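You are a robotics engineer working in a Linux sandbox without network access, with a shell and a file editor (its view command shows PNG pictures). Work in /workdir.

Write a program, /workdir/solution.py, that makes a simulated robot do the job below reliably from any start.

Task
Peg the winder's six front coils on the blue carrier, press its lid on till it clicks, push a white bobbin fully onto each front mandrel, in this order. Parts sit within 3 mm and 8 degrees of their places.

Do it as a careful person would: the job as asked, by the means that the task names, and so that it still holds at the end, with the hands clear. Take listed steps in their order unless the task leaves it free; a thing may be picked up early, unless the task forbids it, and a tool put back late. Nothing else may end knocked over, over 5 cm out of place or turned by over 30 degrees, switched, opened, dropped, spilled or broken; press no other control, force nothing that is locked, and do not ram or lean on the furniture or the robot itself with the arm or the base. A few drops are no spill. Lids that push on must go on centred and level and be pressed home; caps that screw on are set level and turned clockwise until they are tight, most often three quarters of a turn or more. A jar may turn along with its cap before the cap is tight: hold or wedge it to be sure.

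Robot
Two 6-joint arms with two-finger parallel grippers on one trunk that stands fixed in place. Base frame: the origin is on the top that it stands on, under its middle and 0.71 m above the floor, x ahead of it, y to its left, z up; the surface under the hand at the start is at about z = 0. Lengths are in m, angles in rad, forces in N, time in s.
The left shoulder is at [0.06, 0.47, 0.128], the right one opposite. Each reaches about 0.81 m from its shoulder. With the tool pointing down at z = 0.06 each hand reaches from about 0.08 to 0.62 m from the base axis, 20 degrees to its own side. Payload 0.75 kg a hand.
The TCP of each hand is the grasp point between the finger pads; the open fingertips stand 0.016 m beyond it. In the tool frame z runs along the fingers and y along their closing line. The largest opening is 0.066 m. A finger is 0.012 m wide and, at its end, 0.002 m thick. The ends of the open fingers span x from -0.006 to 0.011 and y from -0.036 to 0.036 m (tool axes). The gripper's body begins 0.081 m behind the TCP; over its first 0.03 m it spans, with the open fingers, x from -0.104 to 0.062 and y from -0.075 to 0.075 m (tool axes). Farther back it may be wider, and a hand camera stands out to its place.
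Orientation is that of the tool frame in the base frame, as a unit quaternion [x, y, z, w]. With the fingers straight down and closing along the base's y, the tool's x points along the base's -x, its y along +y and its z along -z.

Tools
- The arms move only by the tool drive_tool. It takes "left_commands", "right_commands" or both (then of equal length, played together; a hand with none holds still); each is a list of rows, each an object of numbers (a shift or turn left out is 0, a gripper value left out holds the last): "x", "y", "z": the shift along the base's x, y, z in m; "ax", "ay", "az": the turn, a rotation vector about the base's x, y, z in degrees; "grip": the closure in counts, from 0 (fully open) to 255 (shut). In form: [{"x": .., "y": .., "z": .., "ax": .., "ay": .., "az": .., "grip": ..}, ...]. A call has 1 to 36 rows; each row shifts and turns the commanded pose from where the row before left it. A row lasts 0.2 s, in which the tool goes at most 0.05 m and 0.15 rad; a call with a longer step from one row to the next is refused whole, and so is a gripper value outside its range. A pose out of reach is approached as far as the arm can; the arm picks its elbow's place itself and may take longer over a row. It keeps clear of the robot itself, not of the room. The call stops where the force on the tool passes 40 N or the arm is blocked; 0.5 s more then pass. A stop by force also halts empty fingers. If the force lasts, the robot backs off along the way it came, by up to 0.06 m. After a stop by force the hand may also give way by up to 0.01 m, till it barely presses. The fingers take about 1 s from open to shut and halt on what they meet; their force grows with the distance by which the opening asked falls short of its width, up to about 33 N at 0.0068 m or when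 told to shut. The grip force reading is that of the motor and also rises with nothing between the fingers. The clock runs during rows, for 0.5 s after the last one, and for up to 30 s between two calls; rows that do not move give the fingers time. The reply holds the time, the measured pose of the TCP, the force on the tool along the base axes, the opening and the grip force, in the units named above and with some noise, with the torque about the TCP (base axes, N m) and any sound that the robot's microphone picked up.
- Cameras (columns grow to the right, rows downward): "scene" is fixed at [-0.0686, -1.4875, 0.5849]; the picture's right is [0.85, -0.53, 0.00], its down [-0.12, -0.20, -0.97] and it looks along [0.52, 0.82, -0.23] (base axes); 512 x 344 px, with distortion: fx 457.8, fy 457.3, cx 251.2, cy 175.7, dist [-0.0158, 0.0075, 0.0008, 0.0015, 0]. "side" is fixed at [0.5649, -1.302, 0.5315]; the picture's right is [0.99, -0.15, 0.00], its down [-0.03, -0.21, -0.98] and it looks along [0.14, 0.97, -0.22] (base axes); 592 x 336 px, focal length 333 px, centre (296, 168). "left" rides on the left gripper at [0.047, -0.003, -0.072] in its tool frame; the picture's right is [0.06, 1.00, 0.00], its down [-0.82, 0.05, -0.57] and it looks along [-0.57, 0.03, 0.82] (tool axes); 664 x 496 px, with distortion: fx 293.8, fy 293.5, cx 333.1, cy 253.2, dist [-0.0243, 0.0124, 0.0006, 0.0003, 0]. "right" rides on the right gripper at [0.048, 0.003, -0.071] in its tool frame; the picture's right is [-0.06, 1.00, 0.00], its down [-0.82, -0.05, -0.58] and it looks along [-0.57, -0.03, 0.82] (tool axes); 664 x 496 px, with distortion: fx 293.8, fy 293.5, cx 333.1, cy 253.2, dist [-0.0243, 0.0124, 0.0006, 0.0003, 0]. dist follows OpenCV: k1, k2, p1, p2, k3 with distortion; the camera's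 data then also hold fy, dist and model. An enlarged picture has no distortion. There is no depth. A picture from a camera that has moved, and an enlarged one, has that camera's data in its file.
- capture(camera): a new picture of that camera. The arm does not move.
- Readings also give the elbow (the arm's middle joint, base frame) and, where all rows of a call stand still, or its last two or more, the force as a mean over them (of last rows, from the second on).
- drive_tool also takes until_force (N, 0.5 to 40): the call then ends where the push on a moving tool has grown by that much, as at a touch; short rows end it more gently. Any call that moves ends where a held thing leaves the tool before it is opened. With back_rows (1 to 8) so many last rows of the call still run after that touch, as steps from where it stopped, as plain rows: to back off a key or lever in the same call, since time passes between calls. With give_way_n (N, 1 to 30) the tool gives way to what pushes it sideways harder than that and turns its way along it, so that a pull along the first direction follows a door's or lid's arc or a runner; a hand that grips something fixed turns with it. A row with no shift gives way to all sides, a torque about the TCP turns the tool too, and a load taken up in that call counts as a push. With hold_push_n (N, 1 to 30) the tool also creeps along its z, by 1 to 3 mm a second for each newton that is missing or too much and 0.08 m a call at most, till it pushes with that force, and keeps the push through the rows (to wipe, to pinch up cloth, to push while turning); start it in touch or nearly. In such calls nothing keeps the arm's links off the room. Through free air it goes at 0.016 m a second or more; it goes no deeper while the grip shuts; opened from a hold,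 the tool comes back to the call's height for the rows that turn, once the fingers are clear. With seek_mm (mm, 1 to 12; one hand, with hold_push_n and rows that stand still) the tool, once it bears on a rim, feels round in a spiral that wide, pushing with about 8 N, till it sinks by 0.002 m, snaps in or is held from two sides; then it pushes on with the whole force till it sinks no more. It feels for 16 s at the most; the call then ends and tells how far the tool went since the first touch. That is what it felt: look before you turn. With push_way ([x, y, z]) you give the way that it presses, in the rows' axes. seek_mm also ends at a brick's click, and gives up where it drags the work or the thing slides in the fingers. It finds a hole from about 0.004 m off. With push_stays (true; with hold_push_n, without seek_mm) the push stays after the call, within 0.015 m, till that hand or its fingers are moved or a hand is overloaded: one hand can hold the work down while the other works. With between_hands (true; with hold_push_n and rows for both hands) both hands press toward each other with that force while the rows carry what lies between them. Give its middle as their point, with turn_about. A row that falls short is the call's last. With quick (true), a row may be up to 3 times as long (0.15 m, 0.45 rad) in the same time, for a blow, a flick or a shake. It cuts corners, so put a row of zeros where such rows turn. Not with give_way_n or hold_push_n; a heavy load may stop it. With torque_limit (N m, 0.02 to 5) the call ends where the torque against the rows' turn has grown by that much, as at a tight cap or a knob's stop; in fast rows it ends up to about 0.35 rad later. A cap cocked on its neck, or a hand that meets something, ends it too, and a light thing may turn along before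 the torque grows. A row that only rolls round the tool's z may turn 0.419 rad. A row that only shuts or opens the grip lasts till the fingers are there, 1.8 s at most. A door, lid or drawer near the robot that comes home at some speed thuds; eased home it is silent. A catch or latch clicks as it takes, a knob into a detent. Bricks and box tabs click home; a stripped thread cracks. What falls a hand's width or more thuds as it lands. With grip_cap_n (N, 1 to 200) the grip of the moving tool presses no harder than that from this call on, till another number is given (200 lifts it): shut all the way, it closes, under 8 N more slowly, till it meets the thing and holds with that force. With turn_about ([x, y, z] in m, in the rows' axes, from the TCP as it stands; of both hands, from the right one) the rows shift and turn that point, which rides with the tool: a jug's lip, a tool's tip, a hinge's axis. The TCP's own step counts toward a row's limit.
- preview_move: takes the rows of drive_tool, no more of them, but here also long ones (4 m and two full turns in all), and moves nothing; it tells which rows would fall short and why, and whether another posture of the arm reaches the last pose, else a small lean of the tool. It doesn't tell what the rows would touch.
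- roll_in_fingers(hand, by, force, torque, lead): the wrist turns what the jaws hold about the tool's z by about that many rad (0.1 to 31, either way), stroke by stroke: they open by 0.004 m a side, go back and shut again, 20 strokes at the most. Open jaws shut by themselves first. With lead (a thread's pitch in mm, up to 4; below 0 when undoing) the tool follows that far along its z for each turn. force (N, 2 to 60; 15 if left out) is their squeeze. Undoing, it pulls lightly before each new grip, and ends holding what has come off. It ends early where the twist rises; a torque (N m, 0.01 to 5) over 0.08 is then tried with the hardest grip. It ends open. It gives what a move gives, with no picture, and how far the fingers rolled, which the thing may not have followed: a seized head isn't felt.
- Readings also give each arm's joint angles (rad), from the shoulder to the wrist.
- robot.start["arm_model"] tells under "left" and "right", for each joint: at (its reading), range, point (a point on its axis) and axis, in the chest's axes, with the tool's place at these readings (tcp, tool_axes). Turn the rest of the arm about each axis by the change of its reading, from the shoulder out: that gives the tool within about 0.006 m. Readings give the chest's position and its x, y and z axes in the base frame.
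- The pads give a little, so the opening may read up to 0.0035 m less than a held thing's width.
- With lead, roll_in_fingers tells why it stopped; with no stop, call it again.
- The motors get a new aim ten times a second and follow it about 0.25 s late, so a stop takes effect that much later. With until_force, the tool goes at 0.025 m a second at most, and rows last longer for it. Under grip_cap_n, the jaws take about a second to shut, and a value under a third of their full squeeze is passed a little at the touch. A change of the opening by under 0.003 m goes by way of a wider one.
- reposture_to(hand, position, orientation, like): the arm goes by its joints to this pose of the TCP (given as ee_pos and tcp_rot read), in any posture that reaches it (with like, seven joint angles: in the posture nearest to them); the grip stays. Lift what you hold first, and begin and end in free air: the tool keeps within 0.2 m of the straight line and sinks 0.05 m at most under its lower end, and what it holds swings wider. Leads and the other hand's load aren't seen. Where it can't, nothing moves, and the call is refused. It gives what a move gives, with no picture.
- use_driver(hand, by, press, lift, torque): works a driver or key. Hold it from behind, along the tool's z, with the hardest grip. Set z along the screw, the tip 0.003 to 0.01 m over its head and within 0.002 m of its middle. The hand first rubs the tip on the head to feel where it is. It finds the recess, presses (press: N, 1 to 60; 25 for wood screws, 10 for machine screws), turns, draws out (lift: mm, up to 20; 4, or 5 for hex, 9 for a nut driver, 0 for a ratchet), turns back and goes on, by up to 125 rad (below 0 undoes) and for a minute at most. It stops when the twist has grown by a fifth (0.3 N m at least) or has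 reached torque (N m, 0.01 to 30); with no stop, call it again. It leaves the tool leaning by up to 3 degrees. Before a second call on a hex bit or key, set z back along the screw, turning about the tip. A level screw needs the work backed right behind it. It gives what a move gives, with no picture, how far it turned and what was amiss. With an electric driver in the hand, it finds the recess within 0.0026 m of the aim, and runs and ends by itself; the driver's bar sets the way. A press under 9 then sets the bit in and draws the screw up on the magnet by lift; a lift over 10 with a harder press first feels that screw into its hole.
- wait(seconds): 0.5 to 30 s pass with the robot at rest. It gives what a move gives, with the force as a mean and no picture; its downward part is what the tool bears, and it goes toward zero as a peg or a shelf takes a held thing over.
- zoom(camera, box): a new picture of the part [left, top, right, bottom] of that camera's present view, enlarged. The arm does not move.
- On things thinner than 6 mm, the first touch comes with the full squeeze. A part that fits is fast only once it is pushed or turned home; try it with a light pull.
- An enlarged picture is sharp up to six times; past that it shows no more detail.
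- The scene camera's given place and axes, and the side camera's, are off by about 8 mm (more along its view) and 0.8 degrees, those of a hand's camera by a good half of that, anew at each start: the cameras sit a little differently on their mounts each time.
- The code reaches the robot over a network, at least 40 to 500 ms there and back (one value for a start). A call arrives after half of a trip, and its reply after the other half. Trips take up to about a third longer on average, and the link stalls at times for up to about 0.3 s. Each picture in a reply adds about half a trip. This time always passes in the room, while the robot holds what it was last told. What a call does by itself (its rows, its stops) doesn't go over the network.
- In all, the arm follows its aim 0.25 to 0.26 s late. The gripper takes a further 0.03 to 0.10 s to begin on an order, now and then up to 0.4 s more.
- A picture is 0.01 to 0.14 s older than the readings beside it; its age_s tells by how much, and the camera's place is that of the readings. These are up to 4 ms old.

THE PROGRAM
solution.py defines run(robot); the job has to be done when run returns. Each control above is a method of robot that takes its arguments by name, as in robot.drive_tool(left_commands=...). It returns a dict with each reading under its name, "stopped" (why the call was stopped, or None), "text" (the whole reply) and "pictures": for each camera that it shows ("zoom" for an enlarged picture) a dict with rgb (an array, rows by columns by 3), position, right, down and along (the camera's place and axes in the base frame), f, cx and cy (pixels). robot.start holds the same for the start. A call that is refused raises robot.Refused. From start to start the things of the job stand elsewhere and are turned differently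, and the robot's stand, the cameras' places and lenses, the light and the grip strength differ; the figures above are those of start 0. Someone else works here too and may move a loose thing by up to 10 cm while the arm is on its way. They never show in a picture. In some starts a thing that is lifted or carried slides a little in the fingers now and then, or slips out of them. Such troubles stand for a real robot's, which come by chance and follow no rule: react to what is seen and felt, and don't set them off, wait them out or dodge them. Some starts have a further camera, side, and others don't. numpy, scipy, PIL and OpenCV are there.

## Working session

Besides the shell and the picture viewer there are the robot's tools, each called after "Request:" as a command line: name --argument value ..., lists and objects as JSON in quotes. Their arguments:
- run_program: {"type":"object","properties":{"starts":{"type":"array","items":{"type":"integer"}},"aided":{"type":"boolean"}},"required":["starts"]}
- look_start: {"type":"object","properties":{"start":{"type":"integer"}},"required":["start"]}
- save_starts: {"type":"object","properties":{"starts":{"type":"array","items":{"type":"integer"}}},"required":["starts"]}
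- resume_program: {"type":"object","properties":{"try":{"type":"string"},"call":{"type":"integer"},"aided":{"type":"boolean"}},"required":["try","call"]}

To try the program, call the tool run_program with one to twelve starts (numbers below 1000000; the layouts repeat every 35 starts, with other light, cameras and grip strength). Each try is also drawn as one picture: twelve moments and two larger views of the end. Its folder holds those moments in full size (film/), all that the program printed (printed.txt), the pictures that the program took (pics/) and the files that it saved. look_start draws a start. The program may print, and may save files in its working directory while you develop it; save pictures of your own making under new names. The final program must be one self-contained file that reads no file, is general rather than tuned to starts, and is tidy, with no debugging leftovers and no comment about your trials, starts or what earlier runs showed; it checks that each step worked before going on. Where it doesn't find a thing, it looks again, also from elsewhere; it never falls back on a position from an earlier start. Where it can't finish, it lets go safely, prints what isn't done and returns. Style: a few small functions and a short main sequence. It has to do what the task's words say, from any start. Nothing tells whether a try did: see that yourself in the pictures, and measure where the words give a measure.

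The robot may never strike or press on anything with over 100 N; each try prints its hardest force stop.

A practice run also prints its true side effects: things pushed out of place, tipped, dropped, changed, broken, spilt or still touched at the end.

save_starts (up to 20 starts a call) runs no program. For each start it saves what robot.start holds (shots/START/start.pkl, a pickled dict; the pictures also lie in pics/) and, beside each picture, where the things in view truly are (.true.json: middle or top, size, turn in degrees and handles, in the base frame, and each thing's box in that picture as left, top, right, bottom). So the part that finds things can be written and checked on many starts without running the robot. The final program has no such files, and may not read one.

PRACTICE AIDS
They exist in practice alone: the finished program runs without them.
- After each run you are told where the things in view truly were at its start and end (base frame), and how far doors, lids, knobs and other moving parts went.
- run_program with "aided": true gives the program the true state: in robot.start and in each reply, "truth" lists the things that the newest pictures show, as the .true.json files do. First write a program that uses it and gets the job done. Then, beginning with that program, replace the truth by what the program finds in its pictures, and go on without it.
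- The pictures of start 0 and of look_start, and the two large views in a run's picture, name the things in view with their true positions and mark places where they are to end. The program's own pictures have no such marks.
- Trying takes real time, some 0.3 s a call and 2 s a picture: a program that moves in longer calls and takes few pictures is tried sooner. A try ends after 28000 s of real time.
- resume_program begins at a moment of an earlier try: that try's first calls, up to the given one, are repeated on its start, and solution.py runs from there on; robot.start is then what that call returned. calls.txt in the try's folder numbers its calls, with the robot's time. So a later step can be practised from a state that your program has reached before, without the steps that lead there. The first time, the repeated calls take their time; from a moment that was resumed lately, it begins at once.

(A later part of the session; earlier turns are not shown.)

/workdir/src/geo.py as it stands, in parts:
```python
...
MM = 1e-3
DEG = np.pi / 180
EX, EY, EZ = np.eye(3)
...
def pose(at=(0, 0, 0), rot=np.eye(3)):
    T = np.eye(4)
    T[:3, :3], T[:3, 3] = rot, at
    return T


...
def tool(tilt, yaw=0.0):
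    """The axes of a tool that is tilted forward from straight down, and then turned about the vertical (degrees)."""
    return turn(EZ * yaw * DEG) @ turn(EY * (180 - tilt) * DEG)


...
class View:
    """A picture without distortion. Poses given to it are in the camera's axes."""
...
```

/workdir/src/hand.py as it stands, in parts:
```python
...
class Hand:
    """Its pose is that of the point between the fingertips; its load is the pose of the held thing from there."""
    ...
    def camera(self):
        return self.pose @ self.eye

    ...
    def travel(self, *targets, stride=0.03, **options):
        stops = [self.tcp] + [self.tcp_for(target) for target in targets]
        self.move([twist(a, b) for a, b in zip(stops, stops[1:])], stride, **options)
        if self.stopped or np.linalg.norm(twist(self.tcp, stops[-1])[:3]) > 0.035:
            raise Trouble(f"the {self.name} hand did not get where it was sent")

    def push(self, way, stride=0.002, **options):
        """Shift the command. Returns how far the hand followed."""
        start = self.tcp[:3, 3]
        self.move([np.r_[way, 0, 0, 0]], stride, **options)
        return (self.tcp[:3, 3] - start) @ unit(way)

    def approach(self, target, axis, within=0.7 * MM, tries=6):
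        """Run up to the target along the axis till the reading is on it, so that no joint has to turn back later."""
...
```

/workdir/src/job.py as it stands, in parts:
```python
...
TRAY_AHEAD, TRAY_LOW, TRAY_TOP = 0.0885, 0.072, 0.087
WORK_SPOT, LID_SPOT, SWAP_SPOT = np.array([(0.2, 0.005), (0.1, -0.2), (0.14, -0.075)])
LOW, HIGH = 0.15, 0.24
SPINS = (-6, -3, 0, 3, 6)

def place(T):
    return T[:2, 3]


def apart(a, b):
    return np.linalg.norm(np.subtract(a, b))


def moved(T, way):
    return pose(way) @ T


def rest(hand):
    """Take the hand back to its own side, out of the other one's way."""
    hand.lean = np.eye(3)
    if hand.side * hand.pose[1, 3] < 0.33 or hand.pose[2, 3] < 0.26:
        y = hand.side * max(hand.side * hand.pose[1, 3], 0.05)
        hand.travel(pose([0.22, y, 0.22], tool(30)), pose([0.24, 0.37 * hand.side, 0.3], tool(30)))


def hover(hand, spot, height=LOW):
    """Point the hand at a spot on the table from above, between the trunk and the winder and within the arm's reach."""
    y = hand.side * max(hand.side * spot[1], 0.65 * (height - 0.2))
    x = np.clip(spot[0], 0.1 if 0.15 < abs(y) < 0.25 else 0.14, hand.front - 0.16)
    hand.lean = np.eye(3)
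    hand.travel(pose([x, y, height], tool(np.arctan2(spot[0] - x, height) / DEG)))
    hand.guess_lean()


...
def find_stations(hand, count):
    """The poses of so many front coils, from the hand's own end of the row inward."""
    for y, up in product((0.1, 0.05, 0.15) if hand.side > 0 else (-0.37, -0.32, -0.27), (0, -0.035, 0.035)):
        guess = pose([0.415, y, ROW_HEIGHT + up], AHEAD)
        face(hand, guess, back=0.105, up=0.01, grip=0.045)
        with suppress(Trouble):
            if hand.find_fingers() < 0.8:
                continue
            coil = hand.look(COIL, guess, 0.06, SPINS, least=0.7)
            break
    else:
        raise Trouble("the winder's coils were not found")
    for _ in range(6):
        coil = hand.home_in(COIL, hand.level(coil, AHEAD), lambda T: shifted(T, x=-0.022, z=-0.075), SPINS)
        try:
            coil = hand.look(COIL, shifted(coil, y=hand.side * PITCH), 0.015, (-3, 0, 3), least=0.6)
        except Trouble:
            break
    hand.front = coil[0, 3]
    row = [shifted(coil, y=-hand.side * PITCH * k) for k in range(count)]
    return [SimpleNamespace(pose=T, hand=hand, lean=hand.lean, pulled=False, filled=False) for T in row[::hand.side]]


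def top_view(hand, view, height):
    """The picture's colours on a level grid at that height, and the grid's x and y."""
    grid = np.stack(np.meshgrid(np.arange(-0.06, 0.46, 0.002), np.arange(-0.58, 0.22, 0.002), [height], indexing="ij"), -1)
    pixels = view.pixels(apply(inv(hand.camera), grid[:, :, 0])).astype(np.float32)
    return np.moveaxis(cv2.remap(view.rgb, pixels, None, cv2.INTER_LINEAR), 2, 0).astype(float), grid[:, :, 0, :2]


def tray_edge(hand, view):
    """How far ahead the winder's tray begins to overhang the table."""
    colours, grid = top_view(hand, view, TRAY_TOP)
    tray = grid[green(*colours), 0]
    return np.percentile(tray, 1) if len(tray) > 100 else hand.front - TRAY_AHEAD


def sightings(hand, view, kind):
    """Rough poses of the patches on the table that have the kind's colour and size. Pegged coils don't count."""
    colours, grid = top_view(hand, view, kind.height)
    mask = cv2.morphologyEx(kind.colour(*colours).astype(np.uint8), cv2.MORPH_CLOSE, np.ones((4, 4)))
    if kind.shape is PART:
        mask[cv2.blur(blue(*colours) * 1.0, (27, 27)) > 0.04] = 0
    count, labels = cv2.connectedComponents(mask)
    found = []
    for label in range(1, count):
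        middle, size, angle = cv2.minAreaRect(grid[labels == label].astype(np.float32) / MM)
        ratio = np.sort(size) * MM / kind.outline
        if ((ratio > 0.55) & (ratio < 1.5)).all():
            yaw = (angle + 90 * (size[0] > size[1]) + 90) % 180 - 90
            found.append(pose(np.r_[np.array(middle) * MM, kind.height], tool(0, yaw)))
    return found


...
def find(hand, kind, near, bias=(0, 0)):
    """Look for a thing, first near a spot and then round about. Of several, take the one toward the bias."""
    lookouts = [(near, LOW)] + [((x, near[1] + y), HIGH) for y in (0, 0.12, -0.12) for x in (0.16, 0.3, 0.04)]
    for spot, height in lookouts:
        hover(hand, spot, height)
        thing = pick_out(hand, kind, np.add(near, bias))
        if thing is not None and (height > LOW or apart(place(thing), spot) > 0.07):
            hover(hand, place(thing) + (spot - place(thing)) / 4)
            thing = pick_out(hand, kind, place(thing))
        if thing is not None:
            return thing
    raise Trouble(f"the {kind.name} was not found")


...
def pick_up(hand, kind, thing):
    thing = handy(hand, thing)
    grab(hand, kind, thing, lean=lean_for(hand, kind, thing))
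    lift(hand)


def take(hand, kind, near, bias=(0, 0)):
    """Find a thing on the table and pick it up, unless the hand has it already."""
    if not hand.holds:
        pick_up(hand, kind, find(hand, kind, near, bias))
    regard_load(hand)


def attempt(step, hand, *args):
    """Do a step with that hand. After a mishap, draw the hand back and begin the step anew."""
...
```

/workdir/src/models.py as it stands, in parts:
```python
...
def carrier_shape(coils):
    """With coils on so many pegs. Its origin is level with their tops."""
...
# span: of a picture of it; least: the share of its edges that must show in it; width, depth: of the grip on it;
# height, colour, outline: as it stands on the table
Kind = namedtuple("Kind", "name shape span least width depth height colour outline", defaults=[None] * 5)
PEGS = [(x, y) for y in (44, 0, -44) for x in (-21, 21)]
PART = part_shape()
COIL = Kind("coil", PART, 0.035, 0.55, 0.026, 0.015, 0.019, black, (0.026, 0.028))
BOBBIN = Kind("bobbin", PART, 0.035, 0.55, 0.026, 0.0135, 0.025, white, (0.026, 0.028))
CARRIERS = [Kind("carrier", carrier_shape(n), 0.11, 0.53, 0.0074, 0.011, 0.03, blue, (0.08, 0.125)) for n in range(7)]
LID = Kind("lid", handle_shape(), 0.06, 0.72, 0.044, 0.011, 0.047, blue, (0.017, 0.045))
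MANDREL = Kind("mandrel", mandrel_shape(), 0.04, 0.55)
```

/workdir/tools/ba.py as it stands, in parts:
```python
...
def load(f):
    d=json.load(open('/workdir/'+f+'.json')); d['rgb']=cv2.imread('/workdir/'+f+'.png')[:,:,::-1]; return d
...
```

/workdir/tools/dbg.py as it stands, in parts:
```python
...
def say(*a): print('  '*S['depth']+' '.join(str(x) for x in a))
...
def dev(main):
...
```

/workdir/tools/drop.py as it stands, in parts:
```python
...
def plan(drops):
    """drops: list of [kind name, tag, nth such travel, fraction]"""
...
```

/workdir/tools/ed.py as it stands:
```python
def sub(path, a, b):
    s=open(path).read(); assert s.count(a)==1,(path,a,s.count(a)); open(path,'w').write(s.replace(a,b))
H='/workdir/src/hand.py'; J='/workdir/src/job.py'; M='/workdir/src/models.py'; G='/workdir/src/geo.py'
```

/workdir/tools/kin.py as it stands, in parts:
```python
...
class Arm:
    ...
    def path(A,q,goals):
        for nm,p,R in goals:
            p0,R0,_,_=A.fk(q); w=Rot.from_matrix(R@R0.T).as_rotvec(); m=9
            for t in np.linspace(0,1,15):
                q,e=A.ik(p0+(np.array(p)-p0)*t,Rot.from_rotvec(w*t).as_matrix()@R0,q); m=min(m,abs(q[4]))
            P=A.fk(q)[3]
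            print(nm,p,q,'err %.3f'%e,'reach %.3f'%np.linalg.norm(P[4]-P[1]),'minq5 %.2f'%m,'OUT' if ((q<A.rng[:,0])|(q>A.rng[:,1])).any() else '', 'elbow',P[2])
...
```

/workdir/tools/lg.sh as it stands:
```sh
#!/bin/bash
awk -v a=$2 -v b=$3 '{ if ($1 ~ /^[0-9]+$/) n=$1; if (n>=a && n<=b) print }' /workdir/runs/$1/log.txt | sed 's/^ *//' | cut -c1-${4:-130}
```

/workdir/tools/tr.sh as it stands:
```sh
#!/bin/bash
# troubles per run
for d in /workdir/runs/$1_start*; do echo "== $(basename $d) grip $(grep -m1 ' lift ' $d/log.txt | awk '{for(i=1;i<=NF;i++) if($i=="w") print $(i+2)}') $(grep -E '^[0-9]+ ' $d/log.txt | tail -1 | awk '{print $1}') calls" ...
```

View /tmp/m.jpg

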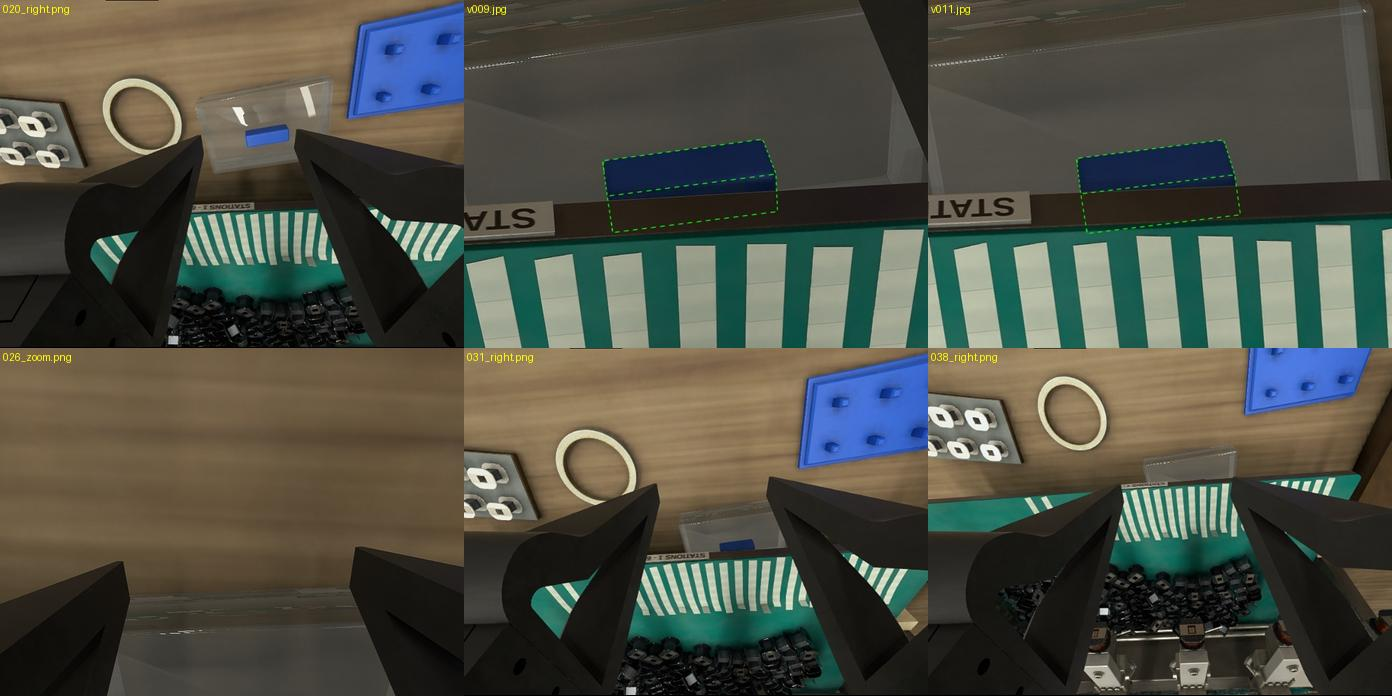

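```bash
cd /workdir && python - <<'E'
import sys; sys.path.insert(0,'tools')
from ed import *
sub(M,'''# height, colour, outline: as it stands on the table
Kind = namedtuple("Kind", "name shape span least width depth height colour outline", defaults=[None] * 5)
''','''# height: as it stands on the table; colour, outline: of a patch that it shows at each of these levels
Kind = namedtuple("Kind", "name shape span least width depth height colour outline levels", defaults=[None] * 6)
''')
sub(M,'''black, (0.026, 0.028))''','''black, (0.026, 0.028), [0.019])''')
sub(M,'''white, (0.026, 0.028))''','''white, (0.026, 0.028), [0.025])''')
sub(M,'''CARRIERS = [Kind("carrier", carrier_shape(n), 0.11, 0.53, 0.0074, 0.011, 0.03, blue, (0.08, 0.125)) for n in range(7)]''',
'''CARRIERS = [Kind("carrier", carrier_shape(coils), 0.11, 0.53, 0.0074, 0.011, 0.03, blue, (0.09, 0.14), [0.011])
            for coils in range(7)]''')
sub(M,'''blue, (0.017, 0.045))''','''blue, (0.013, 0.044), [0.033, 0.047])''')
sub(J,'''    colours, grid = top_view(hand, view, kind.height)
    mask = cv2.morphologyEx(kind.colour(*colours).astype(np.uint8), cv2.MORPH_CLOSE, np.ones((4, 4)))
''','''    mask = 1
    for level in kind.levels:
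        colours, grid = top_view(hand, view, level)
        mask = mask * cv2.morphologyEx(kind.colour(*colours).astype(np.uint8), cv2.MORPH_CLOSE, np.ones((4, 4)))
''')
E
cat > /tmp/t4.py <<'E'
import sys,glob,time; sys.path[:0]=['/workdir/src','/workdir/tools']
from rec import *
from job import *
import job as J
from multiprocessing import Pool
def sizes(hand,view,kind):
    mask=1
    for level in kind.levels:
        colours, grid = top_view(hand, view, level)
        mask = mask * cv2.morphologyEx(kind.colour(*colours).astype(np.uint8), cv2.MORPH_CLOSE, np.ones((4, 4)))
    count, labels = cv2.connectedComponents(mask); out=[]
    for label in range(1, count):
        middle, size, angle = cv2.minAreaRect(grid[labels == label].astype(np.float32) / MM)
        out.append((np.array(middle),np.sort(size),(angle + 90 * (size[0] > size[1]) + 90) % 180 - 90))
    return out
OLD={'lid':LID._replace(levels=[.047],outline=(.017,.045)),'carrier':CARRIERS[0]._replace(levels=[.03],outline=(.08,.125))}
NEW={'lid':LID,'carrier':CARRIERS[0]}
def job(f):
    L=pickle.load(open(f,'rb'))['log']; out=[]; cap=None
    for e in L:
        if e['name']=='capture': cap=e
        if 'view' in e and e['tag']=='pick_out' and e['kind_'] in NEW and e['share']>.6:
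            h=SimpleNamespace(camera=e['camera']); v=View(cap['pic']); T=e['found']; r=[]
            yaw=np.arctan2(-T[0,1],T[1,1])/DEG
            for K in OLD,NEW:
                s=sizes(h,v,K[e['kind_']])
                s=[x for x in s if x[1][1]>20]
                if not s: r+=[np.nan]*5; continue
                m,z,a=min(s,key=lambda x:apart(x[0],place(T)*1e3))
                r+=list(m-place(T)*1e3)+list(z*MM/K[e['kind_']].outline)+[(a-yaw+90)%180-90]
            out.append((e['kind_'],f.split('/')[3],e['view'],np.array(r)))
    return out
if __name__=='__main__':
    res=sum(Pool(2).map(job,sorted(glob.glob('/workdir/runs/03[7-9]_*/log.pkl'))),[])
    np.set_printoptions(precision=2)
    for k in NEW:
        A=np.array([r[3] for r in res if r[0]==k]); print(k,len(A),np.isnan(A).any(1).sum())
        print(np.nanpercentile(A,[0,2,10,50,90,98,100],axis=0))
        for r in res:
            if r[0]==k and not ((r[3][7:9]>.62)&(r[3][7:9]<1.35)).all(): print(r)
E
OMP_NUM_THREADS=1 python /tmp/t4.py
```

```text
lid 111 0
[[ -19.22  -10.89    0.59    0.53   -7.79 -151.45   -4.73    0.      0.5   -89.7 ]
 [ -16.79   -7.8     0.59    0.66   -6.04 -148.6    -3.06    0.25    0.68  -72.61]
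 [ -11.83   -0.87    0.71    0.89   -4.51  -12.22    0.13    0.46    0.91   -2.39]
 [  -1.31    1.51    0.82    0.93   -0.3     0.19    1.81    0.92    0.95   -0.15]
 [   0.79    2.5     1.06    0.97    1.06    1.79    9.36    1.03    0.99    1.65]
 [   5.64    3.25    1.18    1.02    2.58    2.43  114.13    5.86    2.56    4.47]
 [   9.2     6.2     1.31    1.07    3.68    7.2   114.53    5.86    2.69   89.7 ]]
('lid', '039_start61', 9, array([-9.6 ,  0.61,  0.85,  0.94, -2.15, -4.26,  6.85,  0.23,  0.69, -2.15]))
('lid', '039_start61', 11, array([ -12.47,    0.09,    0.59,    0.89,   -6.04, -148.42,   78.6 ,    2.51,    1.72,   89.67]))
('lid', '039_start61', 12, array([-7.43,  1.26,  1.06,  0.89,  1.03, -0.43,  2.26,  0.31,  0.86,  1.03]))
('lid', '039_start61', 13, array([-12.24,   2.36,   0.71,   0.89,  -5.39,  -6.24,   9.36,   0.  ,   0.5 ,  -5.39]))
('lid', '039_start61', 14, array([  -2.07,   -8.96,    0.82,    0.58,   -6.52, -146.03,  114.19,    5.82,    2.69,   -1.08]))
('lid', '039_start61', 16, array([-16.95,  -6.43,   1.18,   0.98,  -4.55,  -9.95,  -3.43,   0.46,   0.86,  -4.55]))
('lid', '039_start61', 19, array([ -12.55,    0.52,    0.59,    0.89,   -5.94, -148.49,   78.03,    2.5 ,    1.73,  -88.82]))
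('lid', '039_start61', 20, array([-6.62,  1.34,  0.94,  0.89,  2.05, -0.62,  1.34,  0.31,  0.91,  2.05]))
('lid', '039_start61', 21, array([  -9.28,    1.69,    0.71,    0.89,   -3.55, -148.63,  112.16,    5.86,    2.01,    2.16]))
('lid', '039_start61', 22, array([  -1.8 ,   -7.82,    0.82,    0.62,   -3.98, -145.69,  114.53,    5.83,    2.69,    1.46]))
('lid', '039_start61', 24, array([-17.19,  -6.56,   1.18,   1.07,  -4.51, -10.19,  -2.56,   0.46,   0.91,  -4.51]))
('lid', '039_start61', 26, array([-8.16,  1.38,  0.94,  0.93, -1.67, -1.96,  6.52,  0.31,  0.73,  4.67]))
('lid', '039_start61', 27, array([ -13.28,    0.25,    0.71,    0.89,   -6.01, -148.22,   78.66,    2.5 ,    1.72,   89.7 ]))
('lid', '039_start61', 28, array([-6.87,  1.52,  0.94,  0.89,  0.93, -0.87,  1.52,  0.31,  0.91,  0.93]))
('lid', '039_start61', 29, array([ -11.79,    2.31,    0.69,    0.9 ,    0.32, -151.29,  114.02,    5.86,    2.05,    0.05]))
('lid', '039_start61', 31, array([-16.18,  -6.19,   1.18,   1.02,  -7.79,  -9.18,  -3.19,   0.46,   0.91,  -7.79]))
('lid', '039_start61', 33, array([-7.59,  2.26,  0.94,  0.89, -1.54, -1.59,  3.26,  0.31,  0.86, -1.54]))
('lid', '039_start61', 34, array([ -12.65,    0.33,    0.59,    0.89,   -5.94, -147.79,   76.53,    2.21,    1.7 ,  -89.6 ]))
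('lid', '039_start61', 35, array([-6.07,  1.48,  0.94,  0.89,  1.17, -0.07,  1.48,  0.31,  0.91,  1.17]))
('lid', '039_start61', 36, array([ -11.83,    2.22,    0.71,    0.89,   -5.44, -151.45,  114.16,    5.86,    2.06,   -0.  ]))
('lid', '039_start61', 40, array([-7.87,  1.52,  0.94,  0.93, -1.57, -1.87,  3.52,  0.31,  0.86, -1.57]))
('lid', '039_start61', 41, array([ -12.6 ,    0.23,    0.59,    0.89,   -6.04, -148.48,   79.14,    2.63,    1.73,  -89.7 ]))
('lid', '039_start61', 42, array([-7.18,  1.38,  0.94,  0.89,  1.52, -1.18,  1.38,  0.31,  0.91,  1.52]))
('lid', '039_start61', 43, array([-13.3 ,   2.51,   0.71,   0.89,  -4.3 ,  -8.3 ,   5.51,   0.15,   0.68,  -4.3 ]))
('lid', '039_start61', 44, array([  -3.14,  -10.89,    0.82,    0.53,   -3.2 , -147.09,  112.95,    5.82,    2.69,    2.32]))
('lid', '039_start61', 46, array([-19.22,  -7.73,   1.18,   1.02,  -4.66, -12.22,  -4.73,   0.46,   0.91,  -4.66]))
carrier 281 0
[[-10.65  -4.25   0.75   0.81  -1.6   -2.29  -4.25   0.69   0.81  -1.63]
 [ -8.18  -1.56   0.92   0.98  -1.18  -1.2    0.26   0.89   0.95  -1.15]
 [ -4.45   0.32   0.97   0.98  -0.64  -0.48   1.16   0.96   0.96  -0.63]
 [ -2.99   2.37   1.     1.    -0.06   0.7    2.22   0.97   0.97  -0.07]
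 [ -0.9    3.91   1.02   1.02   0.39   2.2    3.33   0.99   0.99   0.43]
 [  6.4    5.38   1.06   1.03   0.79   9.17   4.2    1.03   1.     0.99]
 [ 14.35  16.9    1.22   1.06   1.65  14.35   7.9    1.22   1.01   1.51]]
```

```bash
cd /workdir && python - <<'E'
import sys; sys.path.insert(0,'tools')
from ed import *
sub(J,'''LOW, HIGH = 0.15, 0.24
''','''LOWEST, LOW, HIGH = 0.09, 0.15, 0.24
''')
sub(J,'''    """Point the hand at a spot on the table from above, between the trunk and the winder and within the arm's reach."""
''','''    """Point the hand at a spot on the table, from between the trunk and the winder and within the arm's reach."""
    if spot[0] > hand.front - TRAY_AHEAD + 0.01:
        height = LOWEST
''')
sub(J,'''    hand.front = coil[0, 3]
''','''    hand.front, hand.tray = coil[0, 3], coil[0, 3] - TRAY_AHEAD
''')
sub(J,'''    return np.percentile(tray, 1) if len(tray) > 100 else hand.front - TRAY_AHEAD
''','''    return np.percentile(tray, 1) if len(tray) > 100 and hand.camera[2, 3] > LOW else hand.tray
''')
sub(J,'''    """Look for a thing, first near a spot and then round about. Of several, take the one toward the bias."""
    lookouts = [(near, LOW)] + [((x, near[1] + y), HIGH) for y in (0, 0.12, -0.12) for x in (0.16, 0.3, 0.04)]
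''','''    """Look for a thing near a spot, then round about and under the tray. Of several, take the one toward the bias."""
    lookouts = [(near, LOW)] + [((x, near[1] + y), HIGH) for y in (0, 0.12, -0.12) for x in (0.16, 0.3, 0.04)]
    lookouts += [((hand.tray + 0.04, near[1] + y), LOWEST) for y in (0, 0.06, -0.06)]
''')
sub(J,'''def take(hand, kind, near, bias=(0, 0)):
    """Find a thing on the table and pick it up, unless the hand has it already."""
    if not hand.holds:
        pick_up(hand, kind, find(hand, kind, near, bias))
''','''def rake_lid(hand, lid):
    """Drag the lid out from under the tray, with the fingertips on its near rim."""
    rim = 1 / np.abs(lid[0, :2] / (0.033, 0.059)).max()
    tips = pose([min(lid[0, 3] - rim, hand.tray + 0.018), lid[1, 3], lid[2, 3] - 0.006], tool(55))
    hand.travel(moved(tips, (-0.06, 0, 0.03)), grip=0.02)
    hand.approach(moved(tips, -EX * 0.025), EX, within=2 * MM)
    hand.push(EX * 0.025, until_force=10)
    hand.push(-EZ * 0.03, until_force=4)
    hand.push(-EX * 0.1, stride=0.004, hold_push_n=4, push_way=[0, 0, -1])
    hand.push(EZ * 0.04, stride=0.007)


def take(hand, kind, near, bias=(0, 0)):
    """Find a thing on the table and pick it up, unless the hand has it already."""
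    if not hand.holds:
        thing = find(hand, kind, near, bias)
        if kind is LID and thing[0, 3] > hand.tray - 0.005:
            rake_lid(hand, thing)
            thing = find(hand, kind, place(thing) - (0.1, 0))
        pick_up(hand, kind, thing)
''')
E
cat > tools/deep.py <<'E'
"""dev only: push the lid or carrier under the tray, then fetch it; stops after the carrier is drawn"""
from dbg import *
START=int(os.getcwd().split('start')[-1]) if 'start' in os.getcwd() else -1
def shove(hand,kind,near,half,top,depth):
    T=J.find(hand,kind,near); rim=1/np.abs(T[0,:2]/half).max()
    tips=pose([T[0,3]-rim,T[1,3],T[2,3]-top+0.012],tool(55))
    hand.travel(moved(tips,(0,0,0.05)),grip=0.02); hand.approach(tips,-EZ,within=2*MM)
    hand.push(-EZ*0.03,until_force=4)
    say('## SHOVE',kind.name,'to',hand.tray+depth)
    hand.push(EX*(hand.tray+depth-T[0,3]),stride=0.004,hold_push_n=4,push_way=[0,0,-1])
    hand.push(np.array([-.03,0,.015]),stride=.007); hand.push(np.array([-.05,0,.05]),stride=.01)
def main(plan):
    def run(robot):
        left,right=Hand(robot,'left'),Hand(robot,'right'); left.other,right.other=right,left
        J.attempt(J.find_stations,left,2); J.attempt(J.find_stations,right,4)
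        bench=SimpleNamespace(lid=(0.25,-0.09),carrier=(0.25,0.08),pegged=0)
        lid,carrier=plan.get(START,(None,None))
        if lid is not None: shove(right,LID,bench.lid,(.033,.059),.016,lid)
        try: J.attempt(J.park_lid,right,bench)
        except Trouble as e: print('FAILED',e)
        J.rest(right)
        if carrier is not None: shove(left,CARRIERS[0],bench.carrier,(.031,.056),.019,carrier)
        try: J.attempt(J.draw_carrier,left,bench)
        except Trouble as e: print('FAILED',e)
        J.rest(left)
    return dev(run)
E
cat > solution.py <<'E'
import sys; sys.path.insert(0,'/workdir/tools')
from deep import *
run=main({61:(None,.03),59:(.05,.045),50:(.02,.02),66:(.03,.035)})
E
```

```text
(no output)
```

Request:
run_program --starts '[61,59,50,66]'

```text
start 61: the program ran to its end; ended at 124 s after 66 calls; force stops 0; side effects: none; picture: runs/040_start61/film.png
truly, at the start (base frame, m): blue coil carrier middle [0.241, 0.089, 0.013], turned -85.0 degrees; wound coil middle [0.448, 0.124, 0.227], turned -90.0 degrees; wound coil middle [0.448, 0.024, 0.227], turned -90.0 degrees; wound coil middle [0.448, -0.076, 0.227], turned -90.0 degrees; wound coil middle [0.448, -0.176, 0.227], turned -90.0 degrees; wound coil middle [0.448, -0.276, 0.227], turned -90.0 degrees; wound coil middle [0.448, -0.376, 0.227], turned -90.0 degrees; clear carrier lid middle [0.291, -0.074, 0.024], turned -84.0 degrees; wound coil middle [0.685, 0.124, 0.297], turned -90.0 degrees; wound coil middle [0.685, 0.024, 0.297], turned -90.0 degrees; wound coil middle [0.685, -0.076, 0.297], turned -90.0 degrees; wound coil middle [0.685, -0.176, 0.297], turned -90.0 degrees; wound coil middle [0.685, -0.276, 0.297], turned -90.0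 degrees; wound coil middle [0.685, -0.376, 0.297], turned -90.0 degrees; white bobbin middle [0.308, -0.342, 0.019], turned -99.0 degrees; white bobbin middle [0.302, -0.385, 0.019], turned -99.0 degrees
truly, at the end (base frame, m): blue coil carrier middle [0.198, -0.002, 0.013], turned -91.0 degrees; wound coil middle [0.448, 0.124, 0.227], turned -90.0 degrees; wound coil middle [0.448, 0.024, 0.227], turned -90.0 degrees; wound coil middle [0.448, -0.076, 0.227], turned -90.0 degrees; wound coil middle [0.448, -0.176, 0.227], turned -90.0 degrees; wound coil middle [0.448, -0.276, 0.227], turned -90.0 degrees; wound coil middle [0.448, -0.376, 0.227], turned -90.0 degrees; clear carrier lid middle [0.095, -0.2, 0.024], turned -91.0 degrees; wound coil middle [0.685, 0.124, 0.297], turned -90.0 degrees; wound coil middle [0.685, 0.024, 0.297], turned -90.0 degrees; wound coil middle [0.685, -0.076, 0.297], turned -90.0 degrees; wound coil middle [0.685, -0.176, 0.297], turned -90.0 degrees; wound coil middle [0.685, -0.276, 0.297], turned -90.0 degrees; wound coil middle [0.685, -0.376, 0.297], turned -90.0 degrees; white bobbin middle [0.308, -0.342, 0.019], turned -99.0 degrees; white bobbin middle [0.302, -0.385, 0.019], turned -99.0 degrees

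start 59: the program ran to its end; ended at 525 s after 372 calls; force stops 0; side effects: none; picture: runs/040_start59/film.png
truly, at the start (base frame, m): blue coil carrier middle [0.298, 0.087, 0.013], turned -96.0 degrees; wound coil middle [0.448, 0.124, 0.227], turned -90.0 degrees; wound coil middle [0.448, 0.024, 0.227], turned -90.0 degrees; wound coil middle [0.448, -0.076, 0.227], turned -90.0 degrees; wound coil middle [0.448, -0.176, 0.227], turned -90.0 degrees; wound coil middle [0.448, -0.276, 0.227], turned -90.0 degrees; wound coil middle [0.448, -0.376, 0.227], turned -90.0 degrees; clear carrier lid middle [0.272, -0.082, 0.024], turned -93.0 degrees; wound coil middle [0.685, 0.124, 0.297], turned -90.0 degrees; wound coil middle [0.685, 0.024, 0.297], turned -90.0 degrees; wound coil middle [0.685, -0.076, 0.297], turned -90.0 degrees; wound coil middle [0.685, -0.176, 0.297], turned -90.0 degrees; wound coil middle [0.685, -0.276, 0.297], turned -90.0 degrees; wound coil middle [0.685, -0.376, 0.297], turned -90.0 degrees; white bobbin middle [0.279, -0.34, 0.019], turned -75.0 degrees; white bobbin middle [0.29, -0.382, 0.019], turned -75.0 degrees
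truly, at the end (base frame, m): blue coil carrier middle [0.206, 0.009, 0.013], turned -91.0 degrees; wound coil middle [0.448, 0.124, 0.227], turned -90.0 degrees; wound coil middle [0.448, 0.024, 0.227], turned -90.0 degrees; wound coil middle [0.448, -0.076, 0.227], turned -90.0 degrees; wound coil middle [0.448, -0.176, 0.227], turned -90.0 degrees; wound coil middle [0.448, -0.276, 0.227], turned -90.0 degrees; wound coil middle [0.448, -0.376, 0.227], turned -90.0 degrees; clear carrier lid middle [0.39, -0.088, 0.024], turned -92.0 degrees; wound coil middle [0.685, 0.124, 0.297], turned -90.0 degrees; wound coil middle [0.685, 0.024, 0.297], turned -90.0 degrees; wound coil middle [0.685, -0.076, 0.297], turned -90.0 degrees; wound coil middle [0.685, -0.176, 0.297], turned -90.0 degrees; wound coil middle [0.685, -0.276, 0.297], turned -90.0 degrees; wound coil middle [0.685, -0.376, 0.297], turned -90.0 degrees; white bobbin middle [0.279, -0.34, 0.019], turned -75.0 degrees; white bobbin middle [0.29, -0.382, 0.019], turned -75.0 degrees

start 50: the program ran to its end; ended at 349 s after 226 calls; force stops 0; side effects: none; picture: runs/040_start50/film.png
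truly, at the start (base frame, m): blue coil carrier middle [0.27, 0.086, 0.013], turned -87.0 degrees; wound coil middle [0.398, 0.124, 0.227], turned -90.0 degrees; wound coil middle [0.398, 0.024, 0.227], turned -90.0 degrees; wound coil middle [0.398, -0.076, 0.227], turned -90.0 degrees; wound coil middle [0.398, -0.176, 0.227], turned -90.0 degrees; wound coil middle [0.398, -0.276, 0.227], turned -90.0 degrees; wound coil middle [0.398, -0.376, 0.227], turned -90.0 degrees; clear carrier lid middle [0.225, -0.083, 0.024], turned -85.0 degrees; wound coil middle [0.635, 0.124, 0.297], turned -90.0 degrees; wound coil middle [0.635, 0.024, 0.297], turned -90.0 degrees; wound coil middle [0.635, -0.076, 0.297], turned -90.0 degrees; wound coil middle [0.635, -0.176, 0.297], turned -90.0 degrees; wound coil middle [0.635, -0.276, 0.297], turned -90.0 degrees; wound coil middle [0.635, -0.376, 0.297], turned -90.0 degrees; white bobbin middle [0.225, -0.342, 0.019], turned -68.0 degrees; white bobbin middle [0.242, -0.383, 0.019], turned -68.0 degrees
truly, at the end (base frame, m): blue coil carrier middle [0.201, 0.007, 0.013], turned -91.0 degrees; wound coil middle [0.398, 0.124, 0.227], turned -90.0 degrees; wound coil middle [0.398, 0.024, 0.227], turned -90.0 degrees; wound coil middle [0.398, -0.076, 0.227], turned -90.0 degrees; wound coil middle [0.398, -0.176, 0.227], turned -90.0 degrees; wound coil middle [0.398, -0.276, 0.227], turned -90.0 degrees; wound coil middle [0.398, -0.376, 0.227], turned -90.0 degrees; clear carrier lid middle [0.326, -0.093, 0.024], turned -82.0 degrees; wound coil middle [0.635, 0.124, 0.297], turned -90.0 degrees; wound coil middle [0.635, 0.024, 0.297], turned -90.0 degrees; wound coil middle [0.635, -0.076, 0.297], turned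 -90.0 degrees; wound coil middle [0.635, -0.176, 0.297], turned -90.0 degrees; wound coil middle [0.635, -0.276, 0.297], turned -90.0 degrees; wound coil middle [0.635, -0.376, 0.297], turned -90.0 degrees; white bobbin middle [0.225, -0.342, 0.019], turned -68.0 degrees; white bobbin middle [0.242, -0.383, 0.019], turned -68.0 degrees

start 66: the program ran to its end; ended at 559 s after 398 calls; force stops 0; side effects: none; picture: runs/040_start66/film.png
truly, at the start (base frame, m): blue coil carrier middle [0.246, 0.018, 0.013], turned -93.0 degrees; wound coil middle [0.398, 0.074, 0.227], turned -90.0 degrees; wound coil middle [0.398, -0.026, 0.227], turned -90.0 degrees; wound coil middle [0.398, -0.126, 0.227], turned -90.0 degrees; wound coil middle [0.398, -0.226, 0.227], turned -90.0 degrees; wound coil middle [0.398, -0.326, 0.227], turned -90.0 degrees; wound coil middle [0.398, -0.426, 0.227], turned -90.0 degrees; clear carrier lid middle [0.213, -0.123, 0.024], turned 175.0 degrees; wound coil middle [0.635, -0.026, 0.297], turned -90.0 degrees; wound coil middle [0.635, -0.126, 0.297], turned -90.0 degrees; wound coil middle [0.635, -0.226, 0.297], turned -90.0 degrees; wound coil middle [0.635, -0.326, 0.297], turned -90.0 degrees; wound coil middle [0.635, -0.426, 0.297], turned -90.0 degrees; white bobbin middle [0.221, -0.371, 0.019], turned -72.0 degrees; white bobbin middle [0.235, -0.413, 0.019], turned -72.0 degrees; white bobbin middle [0.248, -0.455, 0.019], turned -72.0 degrees
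truly, at the end (base frame, m): blue coil carrier middle [0.199, 0.009, 0.013], turned -87.0 degrees; wound coil middle [0.398, 0.074, 0.227], turned -90.0 degrees; wound coil middle [0.398, -0.026, 0.227], turned -90.0 degrees; wound coil middle [0.398, -0.126, 0.227], turned -90.0 degrees; wound coil middle [0.398, -0.226, 0.227], turned -90.0 degrees; wound coil middle [0.398, -0.326, 0.227], turned -90.0 degrees; wound coil middle [0.398, -0.426, 0.227], turned -90.0 degrees; clear carrier lid middle [0.319, -0.144, 0.024], turned 154.0 degrees; wound coil middle [0.635, -0.026, 0.297], turned -90.0 degrees; wound coil middle [0.635, -0.126, 0.297], turned -90.0 degrees; wound coil middle [0.635, -0.226, 0.297], turned -90.0 degrees; wound coil middle [0.635, -0.326, 0.297], turned -90.0 degrees; wound coil middle [0.635, -0.426, 0.297], turned -90.0 degrees; white bobbin middle [0.221, -0.371, 0.019], turned -72.0 degrees; white bobbin middle [0.235, -0.413, 0.019], turned -72.0 degrees; white bobbin middle [0.248, -0.455, 0.019], turned -72.0 degrees
```

```bash
cd /workdir; tools/tr.sh 040 200 12; tools/lg.sh 040_start61 22 90 170 | grep -v "^sight\|hover"
```

```text
== 040_start50 grip  226 calls
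at 51 in grab : the lid was not seen clearly | 
at 69 in lean_for : the lid lies out of reach | 
at 87 in lean_for : the lid lies out of reach | 
at 107 in lean_for : the lid lies out of reach | 
at 144 in lean_for : the lid lies out of reach | 
at 198 in lean_for : the lid lies out of reach | 
== 040_start59 grip  372 calls
at 62 in lean_for : the lid lies out of reach | 
at 118 in lean_for : the lid lies out of reach | 
at 175 in lean_for : the lid lies out of reach | 
at 232 in lean_for : the lid lies out of reach | 
at 289 in lean_for : the lid lies out of reach | 
at 345 in lean_for : the lid lies out of reach | 
== 040_start61 grip 23.4 66 calls
== 040_start66 grip  398 calls
at 66 in lean_for : the lid lies out of reach | 
at 129 in lean_for : the lid lies out of reach | 
at 200 in lean_for : the lid lies out of reach | 
at 263 in lean_for : the lid lies out of reach | 
at 330 in lean_for : the lid lies out of reach | 
at 371 in lean_for : the lid lies out of reach | 
23 approach r t 35.1 [300.2 -72.9  66.4] F [0.6 0.9 2.2] w 52.8 0.0  
24 approach r t 37.1 [298.5 -72.4  65.7] F [ 0.6 -0.2  2.2] w 52.8 0.1  
approach 2 calls, miss [ 0.6 -0.2  0.8  0.2  0.2  0.1]
25 grab r t 39.1 [298.1 -72.2  51.1] F [0.  0.4 1.1] w 52.8 0.1  
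26 grab r t 40.8 [298.  -72.2  50.8] F [ 1.3 -0.7  4.3] w 43.0 23.9  
27 lift r t 42.4 [298.5 -71.7  67.7] F [ 0.2 -0.2 -2.9] w 43.0 23.4  
28 lift r t 44.1 [284.4 -68.8 128.9] F [-0.1 -0.2 -3. ] w 43.0 23.8  
look v009 lid sh 0.91 [ 2.1  0.3 -0.2  0.9 -0.5  0.1] at [280.2 -69.1 124.4]
load [  1.1   0.2 -10.9   1.   -0.6   0. ]
> put_down r call 29
30 put_down r t 47.6 [ 103.2 -197.7   83.1] F [ 0.2 -0.1  0.5] w 43.0 23.8  
31 put_down r t 49.0 [ 102.9 -198.5   77.7] F [1.1 0.7 1.2] w 43.0 23.7  
32 put_down r t 53.0 [ 102.8 -197.8   51.5] F [0.4 1.2 3.3] w 43.0 23.9 stopped in row 15 (right hand): the force on the tool changed by as much as was asked; the 
33 let_go r t 54.3 [ 101.9 -198.    51.6] F [-0.8 -0.3  0.3] w 53.0 0.0  
34 let_go r t 56.3 [ 102.7 -198.9   85.6] F [-1.2  0.7 -3.1] w 53.0 0.0  
35 rest r t 60.1 [ 236.3 -364.5  316.7] F [-0.2  0.3 -2.2] w 53.0 0.1  
> find l carrier call 35
look v010 carrier sh 0.68 [ 1.3 -2.2 -0.8 -0.8  0.1 -0.1] at [241.6  93.2  30.8]
tray 0.354
39  l t 68.5 [197.9  93.5  86. ] F [ 0.5 -0.5  1.5] w 20.0 0.2  
40 approach l t 71.0 [198.9  91.3  34.4] F [ 0.4 -0.1  1. ] w 20.0 0.1  
approach 1 calls, miss [ 0.5 -0.1  0.   0.  -0.3  0.6]
41  l t 73.2 [199.7  91.   27.9] F [0.4 1.2 1.9] w 20.0 0.1 stopped in row 7 (left hand): the force on the tool changed by as much as was asked; the c 
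## SHOVE carrier to 0.38400000000000034
42  l t 81.3 [336.   85.7  27.7] F [-2.7  2.8  6.2] w 20.1 0.6  
43  l t 83.1 [309.1  90.5  38.5] F [ 1.8 -3.6 -2.3] w 20.0 0.0  
44  l t 85.5 [259.5  87.5  90.7] F [ 0.4  0.8 -1.4] w 20.0 0.2  
> draw_carrier l call 44
> find l carrier call 44
look v011 carrier sh 0.17 [ 9.2 22.6 -0.4 -1.4  3.4  5.3] at [384.8 100.8  30.4]
look v012 carrier sh 0.71 [-2.6  5.1  0.3 -0.3 -1.8 -0.6] at [367.9 112.8  29.7]
tray 0.348
look v013 carrier sh 0.69 [-2.2 -3.4  1.6 -0.2 -0.3 -0.3] at [367.6 108.6  28.4]
tray 0.354
lean 30
> grab l carrier call 55
56 grab l t 100.7 [295.9 104.   84.1] F [-0.8  4.1  0.1] w 16.1 0.0  
57 grab l t 101.7 [303.3 111.4  63.6] F [ 0.3 -0.2  1.2] w 16.1 0.1  
look v014 carrier sh 0.71 [-1.5  0.4 -2.5  1.  -0.1  0.5] at [368.3 109.1  30.8]
59 approach l t 105.2 [311.3 120.3  43.7] F [ 0.1 -0.5  1.4] w 16.1 0.0  
60 approach l t 107.3 [312.9 120.8  43. ] F [-0.6  1.6  2.5] w 16.1 0.1  
approach 2 calls, miss [ 0.5 -0.1  0.7 -0.1 -0.1  0.2]
61 grab l t 109.3 [319.2 124.8  30.6] F [-0.4 -0.9  1.4] w 16.1 0.0  
62 grab l t 110.5 [319.4 125.   30.3] F [-0.8 -0.9  2.1] w 6.8 24.5  
63 draw_carrier l t 115.5 [175.4  46.4  34. ] F [-0.2  1.8 -2.7] w 6.8 24.0  
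64 let_go l t 116.8 [175.5  45.4  34.2] F [ 0.2  0.8 -1. ] w 16.7 0.1  
65 let_go l t 118.8 [158.3  46.1  63.1] F [ 0.4  0.5 -2.2] w 16.7 0.2  
66 rest l t 123.5 [236.5 365.4 324.2] F [-0.2 -1.   1.6] w 16.7 0.0  
```

```bash
cd /workdir && tools/lg.sh 040_start59 16 64 150 | grep -v "^sightings \[\]\|hover" | cut -c1-140; echo;  tools/lg.sh 040_start50 22 70 150 | grep -v "^sightings \[\]\|hover"| cut -c1-140
```

```text
sightings [(276, -86)]
look v009 lid sh 0.97 [ 0.1 -1.8  3.7 -0.5  2.1 -1.1] at [276.8 -87.8  43.3]
tray 0.362
20  r t 31.1 [236.5 -89.4 101.6] F [0.2 0.2 0.6] w 20.2 0.0  
21 approach r t 33.4 [236.6 -89.4  51.6] F [-0.5  1.   1.1] w 20.2 0.0  
approach 1 calls, miss [ 0.5 -0.7  0.2 -0.3 -0.4 -0.3]
22  r t 35.0 [238.7 -88.6  51.8] F [ 0.5 -0.3  0.6] w 20.2 0.0 stopped in row 5 (right hand): the force on the tool changed by as much as wa
## SHOVE lid to 0.41200000000000037
23  r t 42.4 [364.1 -81.6  50.7] F [-3.7 -2.7  4.9] w 20.2 0.1  
24  r t 44.0 [338.6 -88.2  60.6] F [ 0.9  3.4 -1.3] w 20.2 0.2  
25  r t 46.3 [290.4 -85.2 113.3] F [ 0.1 -0.9 -3.5] w 20.2 0.1  
> park_lid r call 25
> take r lid call 25
> find r lid call 25
sightings [(381, -92)]
look v010 lid sh 0.86 [-23.7  -4.6  25.6  -0.3   2.4  -2.2] at [404.5 -98.5  21.4]
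tray 0.366
sightings [(390, -97)]
look v011 lid sh 0.92 [-4.8  0.6  2.  -0.7 -3.2  0.6] at [394.8 -97.4  45. ]
tray 0.366
> rake_lid r call 31
32 rake_lid r t 54.3 [286.7 -99.   74.9] F [-0.2  0.2  1.5] w 20.2 0.0  
33 approach r t 56.6 [321.5 -95.2  44.9] F [-1.3 -2.9  1.1] w 20.2 0.0  
34 approach r t 58.5 [322.2 -97.3  44.5] F [-0.9 -3.   1.1] w 20.2 0.1  
approach 2 calls, miss [-0.5  0.  -0.4 -0.  -0.1  0.4]
35 rake_lid r t 61.8 [344.1 -95.2  46.3] F [-2.9 -2.8  3.1] w 20.2 0.1  
36 rake_lid r t 63.3 [344.8 -95.1  44.6] F [-0.6 -0.8 -1.1] w 20.2 0.1 stopped in row 3 (right hand): the force on the tool changed by as mu
37 rake_lid r t 69.2 [ 262.8 -102.    21.3] F [ 6.6 -0.7  6.7] w 20.4 0.7  
38 rake_lid r t 71.1 [245.9 -92.2  51.4] F [ 0.9 -0.2 -2.3] w 20.1 0.0  
> find r lid call 38
sightings [(286, -4), (407, -92)]
look v012 lid sh 0.52 [ 4.  -7.2  0.5  0.4 -1.8 -8.1] at [280.6 -10.3  46.5]
look v013 lid sh 0.91 [ 1.8 -1.7 -1.6 -0.4  1.3 -0.7] at [405.2 -93.7  48.6]
tray 0.366
> pick_up r lid call 62
!! TROUBLE at 62 in lean_for : the lid lies out of reach | 
63  r t 99.3 [ 273.5 -100.5   97.4] F [ 0.8 -1.9  0.8] w 35.1 0.0  
64  r t 101.2 [244.2 -99.8 125.9] F [ 1.   0.7 -2.6] w 35.1 0.0  
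> park_lid r call 64
> take r lid call 64
> find r lid call 64

22  r t 40.8 [209.6 -83.4 112.6] F [ 0.2  0.4 -3. ] w 20.1 0.0  
> park_lid r call 22
> take r lid call 22
> find r lid call 22
sightings [(308, -88)]
look v008 lid sh 0.97 [-6.   0.9 10.2 -0.7  3.3 -0.6] at [314.  -87.1  36.8]
tray 0.312
sightings [(311, -85)]
look v009 lid sh 0.97 [ 0.7 -1.4  2.2 -0.2 -6.4 -0.2] at [311.3 -86.4  44.8]
tray 0.294
> rake_lid r call 28
29 rake_lid r t 48.5 [193.8 -88.2  70.2] F [0.6 1.2 1.3] w 20.1 0.0  
30 approach r t 50.8 [228.8 -85.9  39.9] F [ 0.   4.5 -2.8] w 20.1 0.1  
approach 1 calls, miss [ 0.4  0.6  0.8 -0.1 -0.1 -0.4]
31 rake_lid r t 54.1 [251.3 -84.7  39.6] F [-0.7 -3.1  2.2] w 20.1 0.9  
32 rake_lid r t 57.2 [252.8 -86.3  19.8] F [ 0.1  1.2 -0.9] w 20.1 0.0 stopped in row 12 (right hand): the force on the tool changed by as m
33 rake_lid r t 63.1 [163.7 -89.6  19. ] F [ 4.7 -4.3  4.3] w 19.9 0.1  
34 rake_lid r t 65.1 [154.  -86.9  54.1] F [-0.6 -0.8 -2.3] w 19.8 0.1  
> find r lid call 34
sightings [(311, -83)]
look v010 lid sh 0.98 [-5.8 -1.7  7.8 -0.8 -0.2 -0.9] at [316.8 -84.7  39.2]
tray 0.308
sightings [(311, -85)]
look v011 lid sh 0.93 [-1.7 -1.3  4.   0.1 -2.7 -0.5] at [313.7 -86.3  43. ]
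tray 0.300
> pick_up r lid call 40
lean 60
> grab r lid call 42
43 grab r t 73.8 [241.9 -88.4  67.3] F [-0.1  0.9  1.3] w 53.0 0.1  
44 grab r t 74.7 [261.  -87.8  56.9] F [ 0.4 -0.7  1.1] w 53.0 0.1  
look v012 lid sh 0.92 [-3.9 -0.1 -8.8  0.3  5.2 -0.9] at [312.4 -86.1  48.2]
46 grab r t 76.4 [264.4 -85.6  71.8] F [ 0.  -1.7 -3.3] w 53.0 0.0  
look v013 lid sh 0.79 [-3.  -0.8  1.  -0.3 -3.8  0. ] at [315.1 -86.9  50.7]
48 grab r t 78.2 [266.5 -87.   69.3] F [-0.1  0.6  0.6] w 53.0 0.0  
look v014 lid sh 0.75 [-0.2  0.2 -1.4  0.4  5.3  2.7] at [314.6 -86.8  49.6]
50 grab r t 79.8 [267.4 -84.   73.8] F [ 0.1 -0.5 -2.7] w 53.0 0.1  
look v015 lid sh 0.86 [-0.6 -0.3  1.8  0.3 -5.   1.2] at [315.9 -87.1  51.1]
!! TROUBLE at 51 in grab : the lid was not seen clearly | 
52  r t 81.5 [266.9 -83.8  74.4] F [-0.2  0.1 -2.5] w 53.0 0.0  
53  r t 83.5 [236.6 -82.9  96.4] F [ 0.2 -0.1 -1.9] w 53.0 0.1  
> park_lid r call 53
> take r lid call 53
> find r lid call 53
sightings [(310, -85)]
look v016 lid sh 0.94 [-2.7 -1.1  4.2  0.1 -0.6 -1. ] at [312.7 -86.1  42.8]
tray 0.304
> rake_lid r call 56
57 rake_lid r t 89.1 [205.6 -85.1  79.4] F [0.  0.9 2.3] w 20.1 0.1  
58 approach r t 91.4 [243.  -86.6  45.2] F [-0.8  3.2 -1.5] w 20.1 0.0  
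59 approach r t 93.4 [240.6 -84.5  48.3] F [-0.2  4.  -1.9] w 20.1 0.1  
approach 2 calls, miss [-0.2  1.3 -1.7 -0.2  0.1  0.4]
60 rake_lid r t 96.7 [263.9 -82.9  48.3] F [-2.4 -3.3  2.9] w 20.2 0.3  
61 rake_lid r t 98.1 [264.7 -82.2  48.3] F [-0.6 -0.3  0.5] w 20.2 0.1 stopped in row 2 (right hand): the force on the tool changed by as mu
62 rake_lid r t 104.0 [176.7 -84.5  19.8] F [ 4.1 -4.7  5.4] w 20.1 0.7  
63 rake_lid r t 106.0 [166.3 -80.8  54.9] F [ 0.4 -0.1 -3. ] w 20.0 0.1  
> find r lid call 63
sightings [(316, -80)]
look v017 lid sh 0.98 [-8.4 -3.1 10.4 -0.4  3.6 -1.3] at [324.4 -84.1  36.6]
tray 0.312
sightings [(318, -83)]
look v018 lid sh 0.93 [-2.8 -1.7  2.7 -0.   1.1 -0.8] at [320.8 -84.7  44.3]
tray 0.310
> pick_up r lid call 69
!! TROUBLE at 69 in lean_for : the lid lies out of reach | 
70  r t 113.2 [228.  -85.3 167.4] F [1.4 5.6 0.4] w 35.0 0.0  
```

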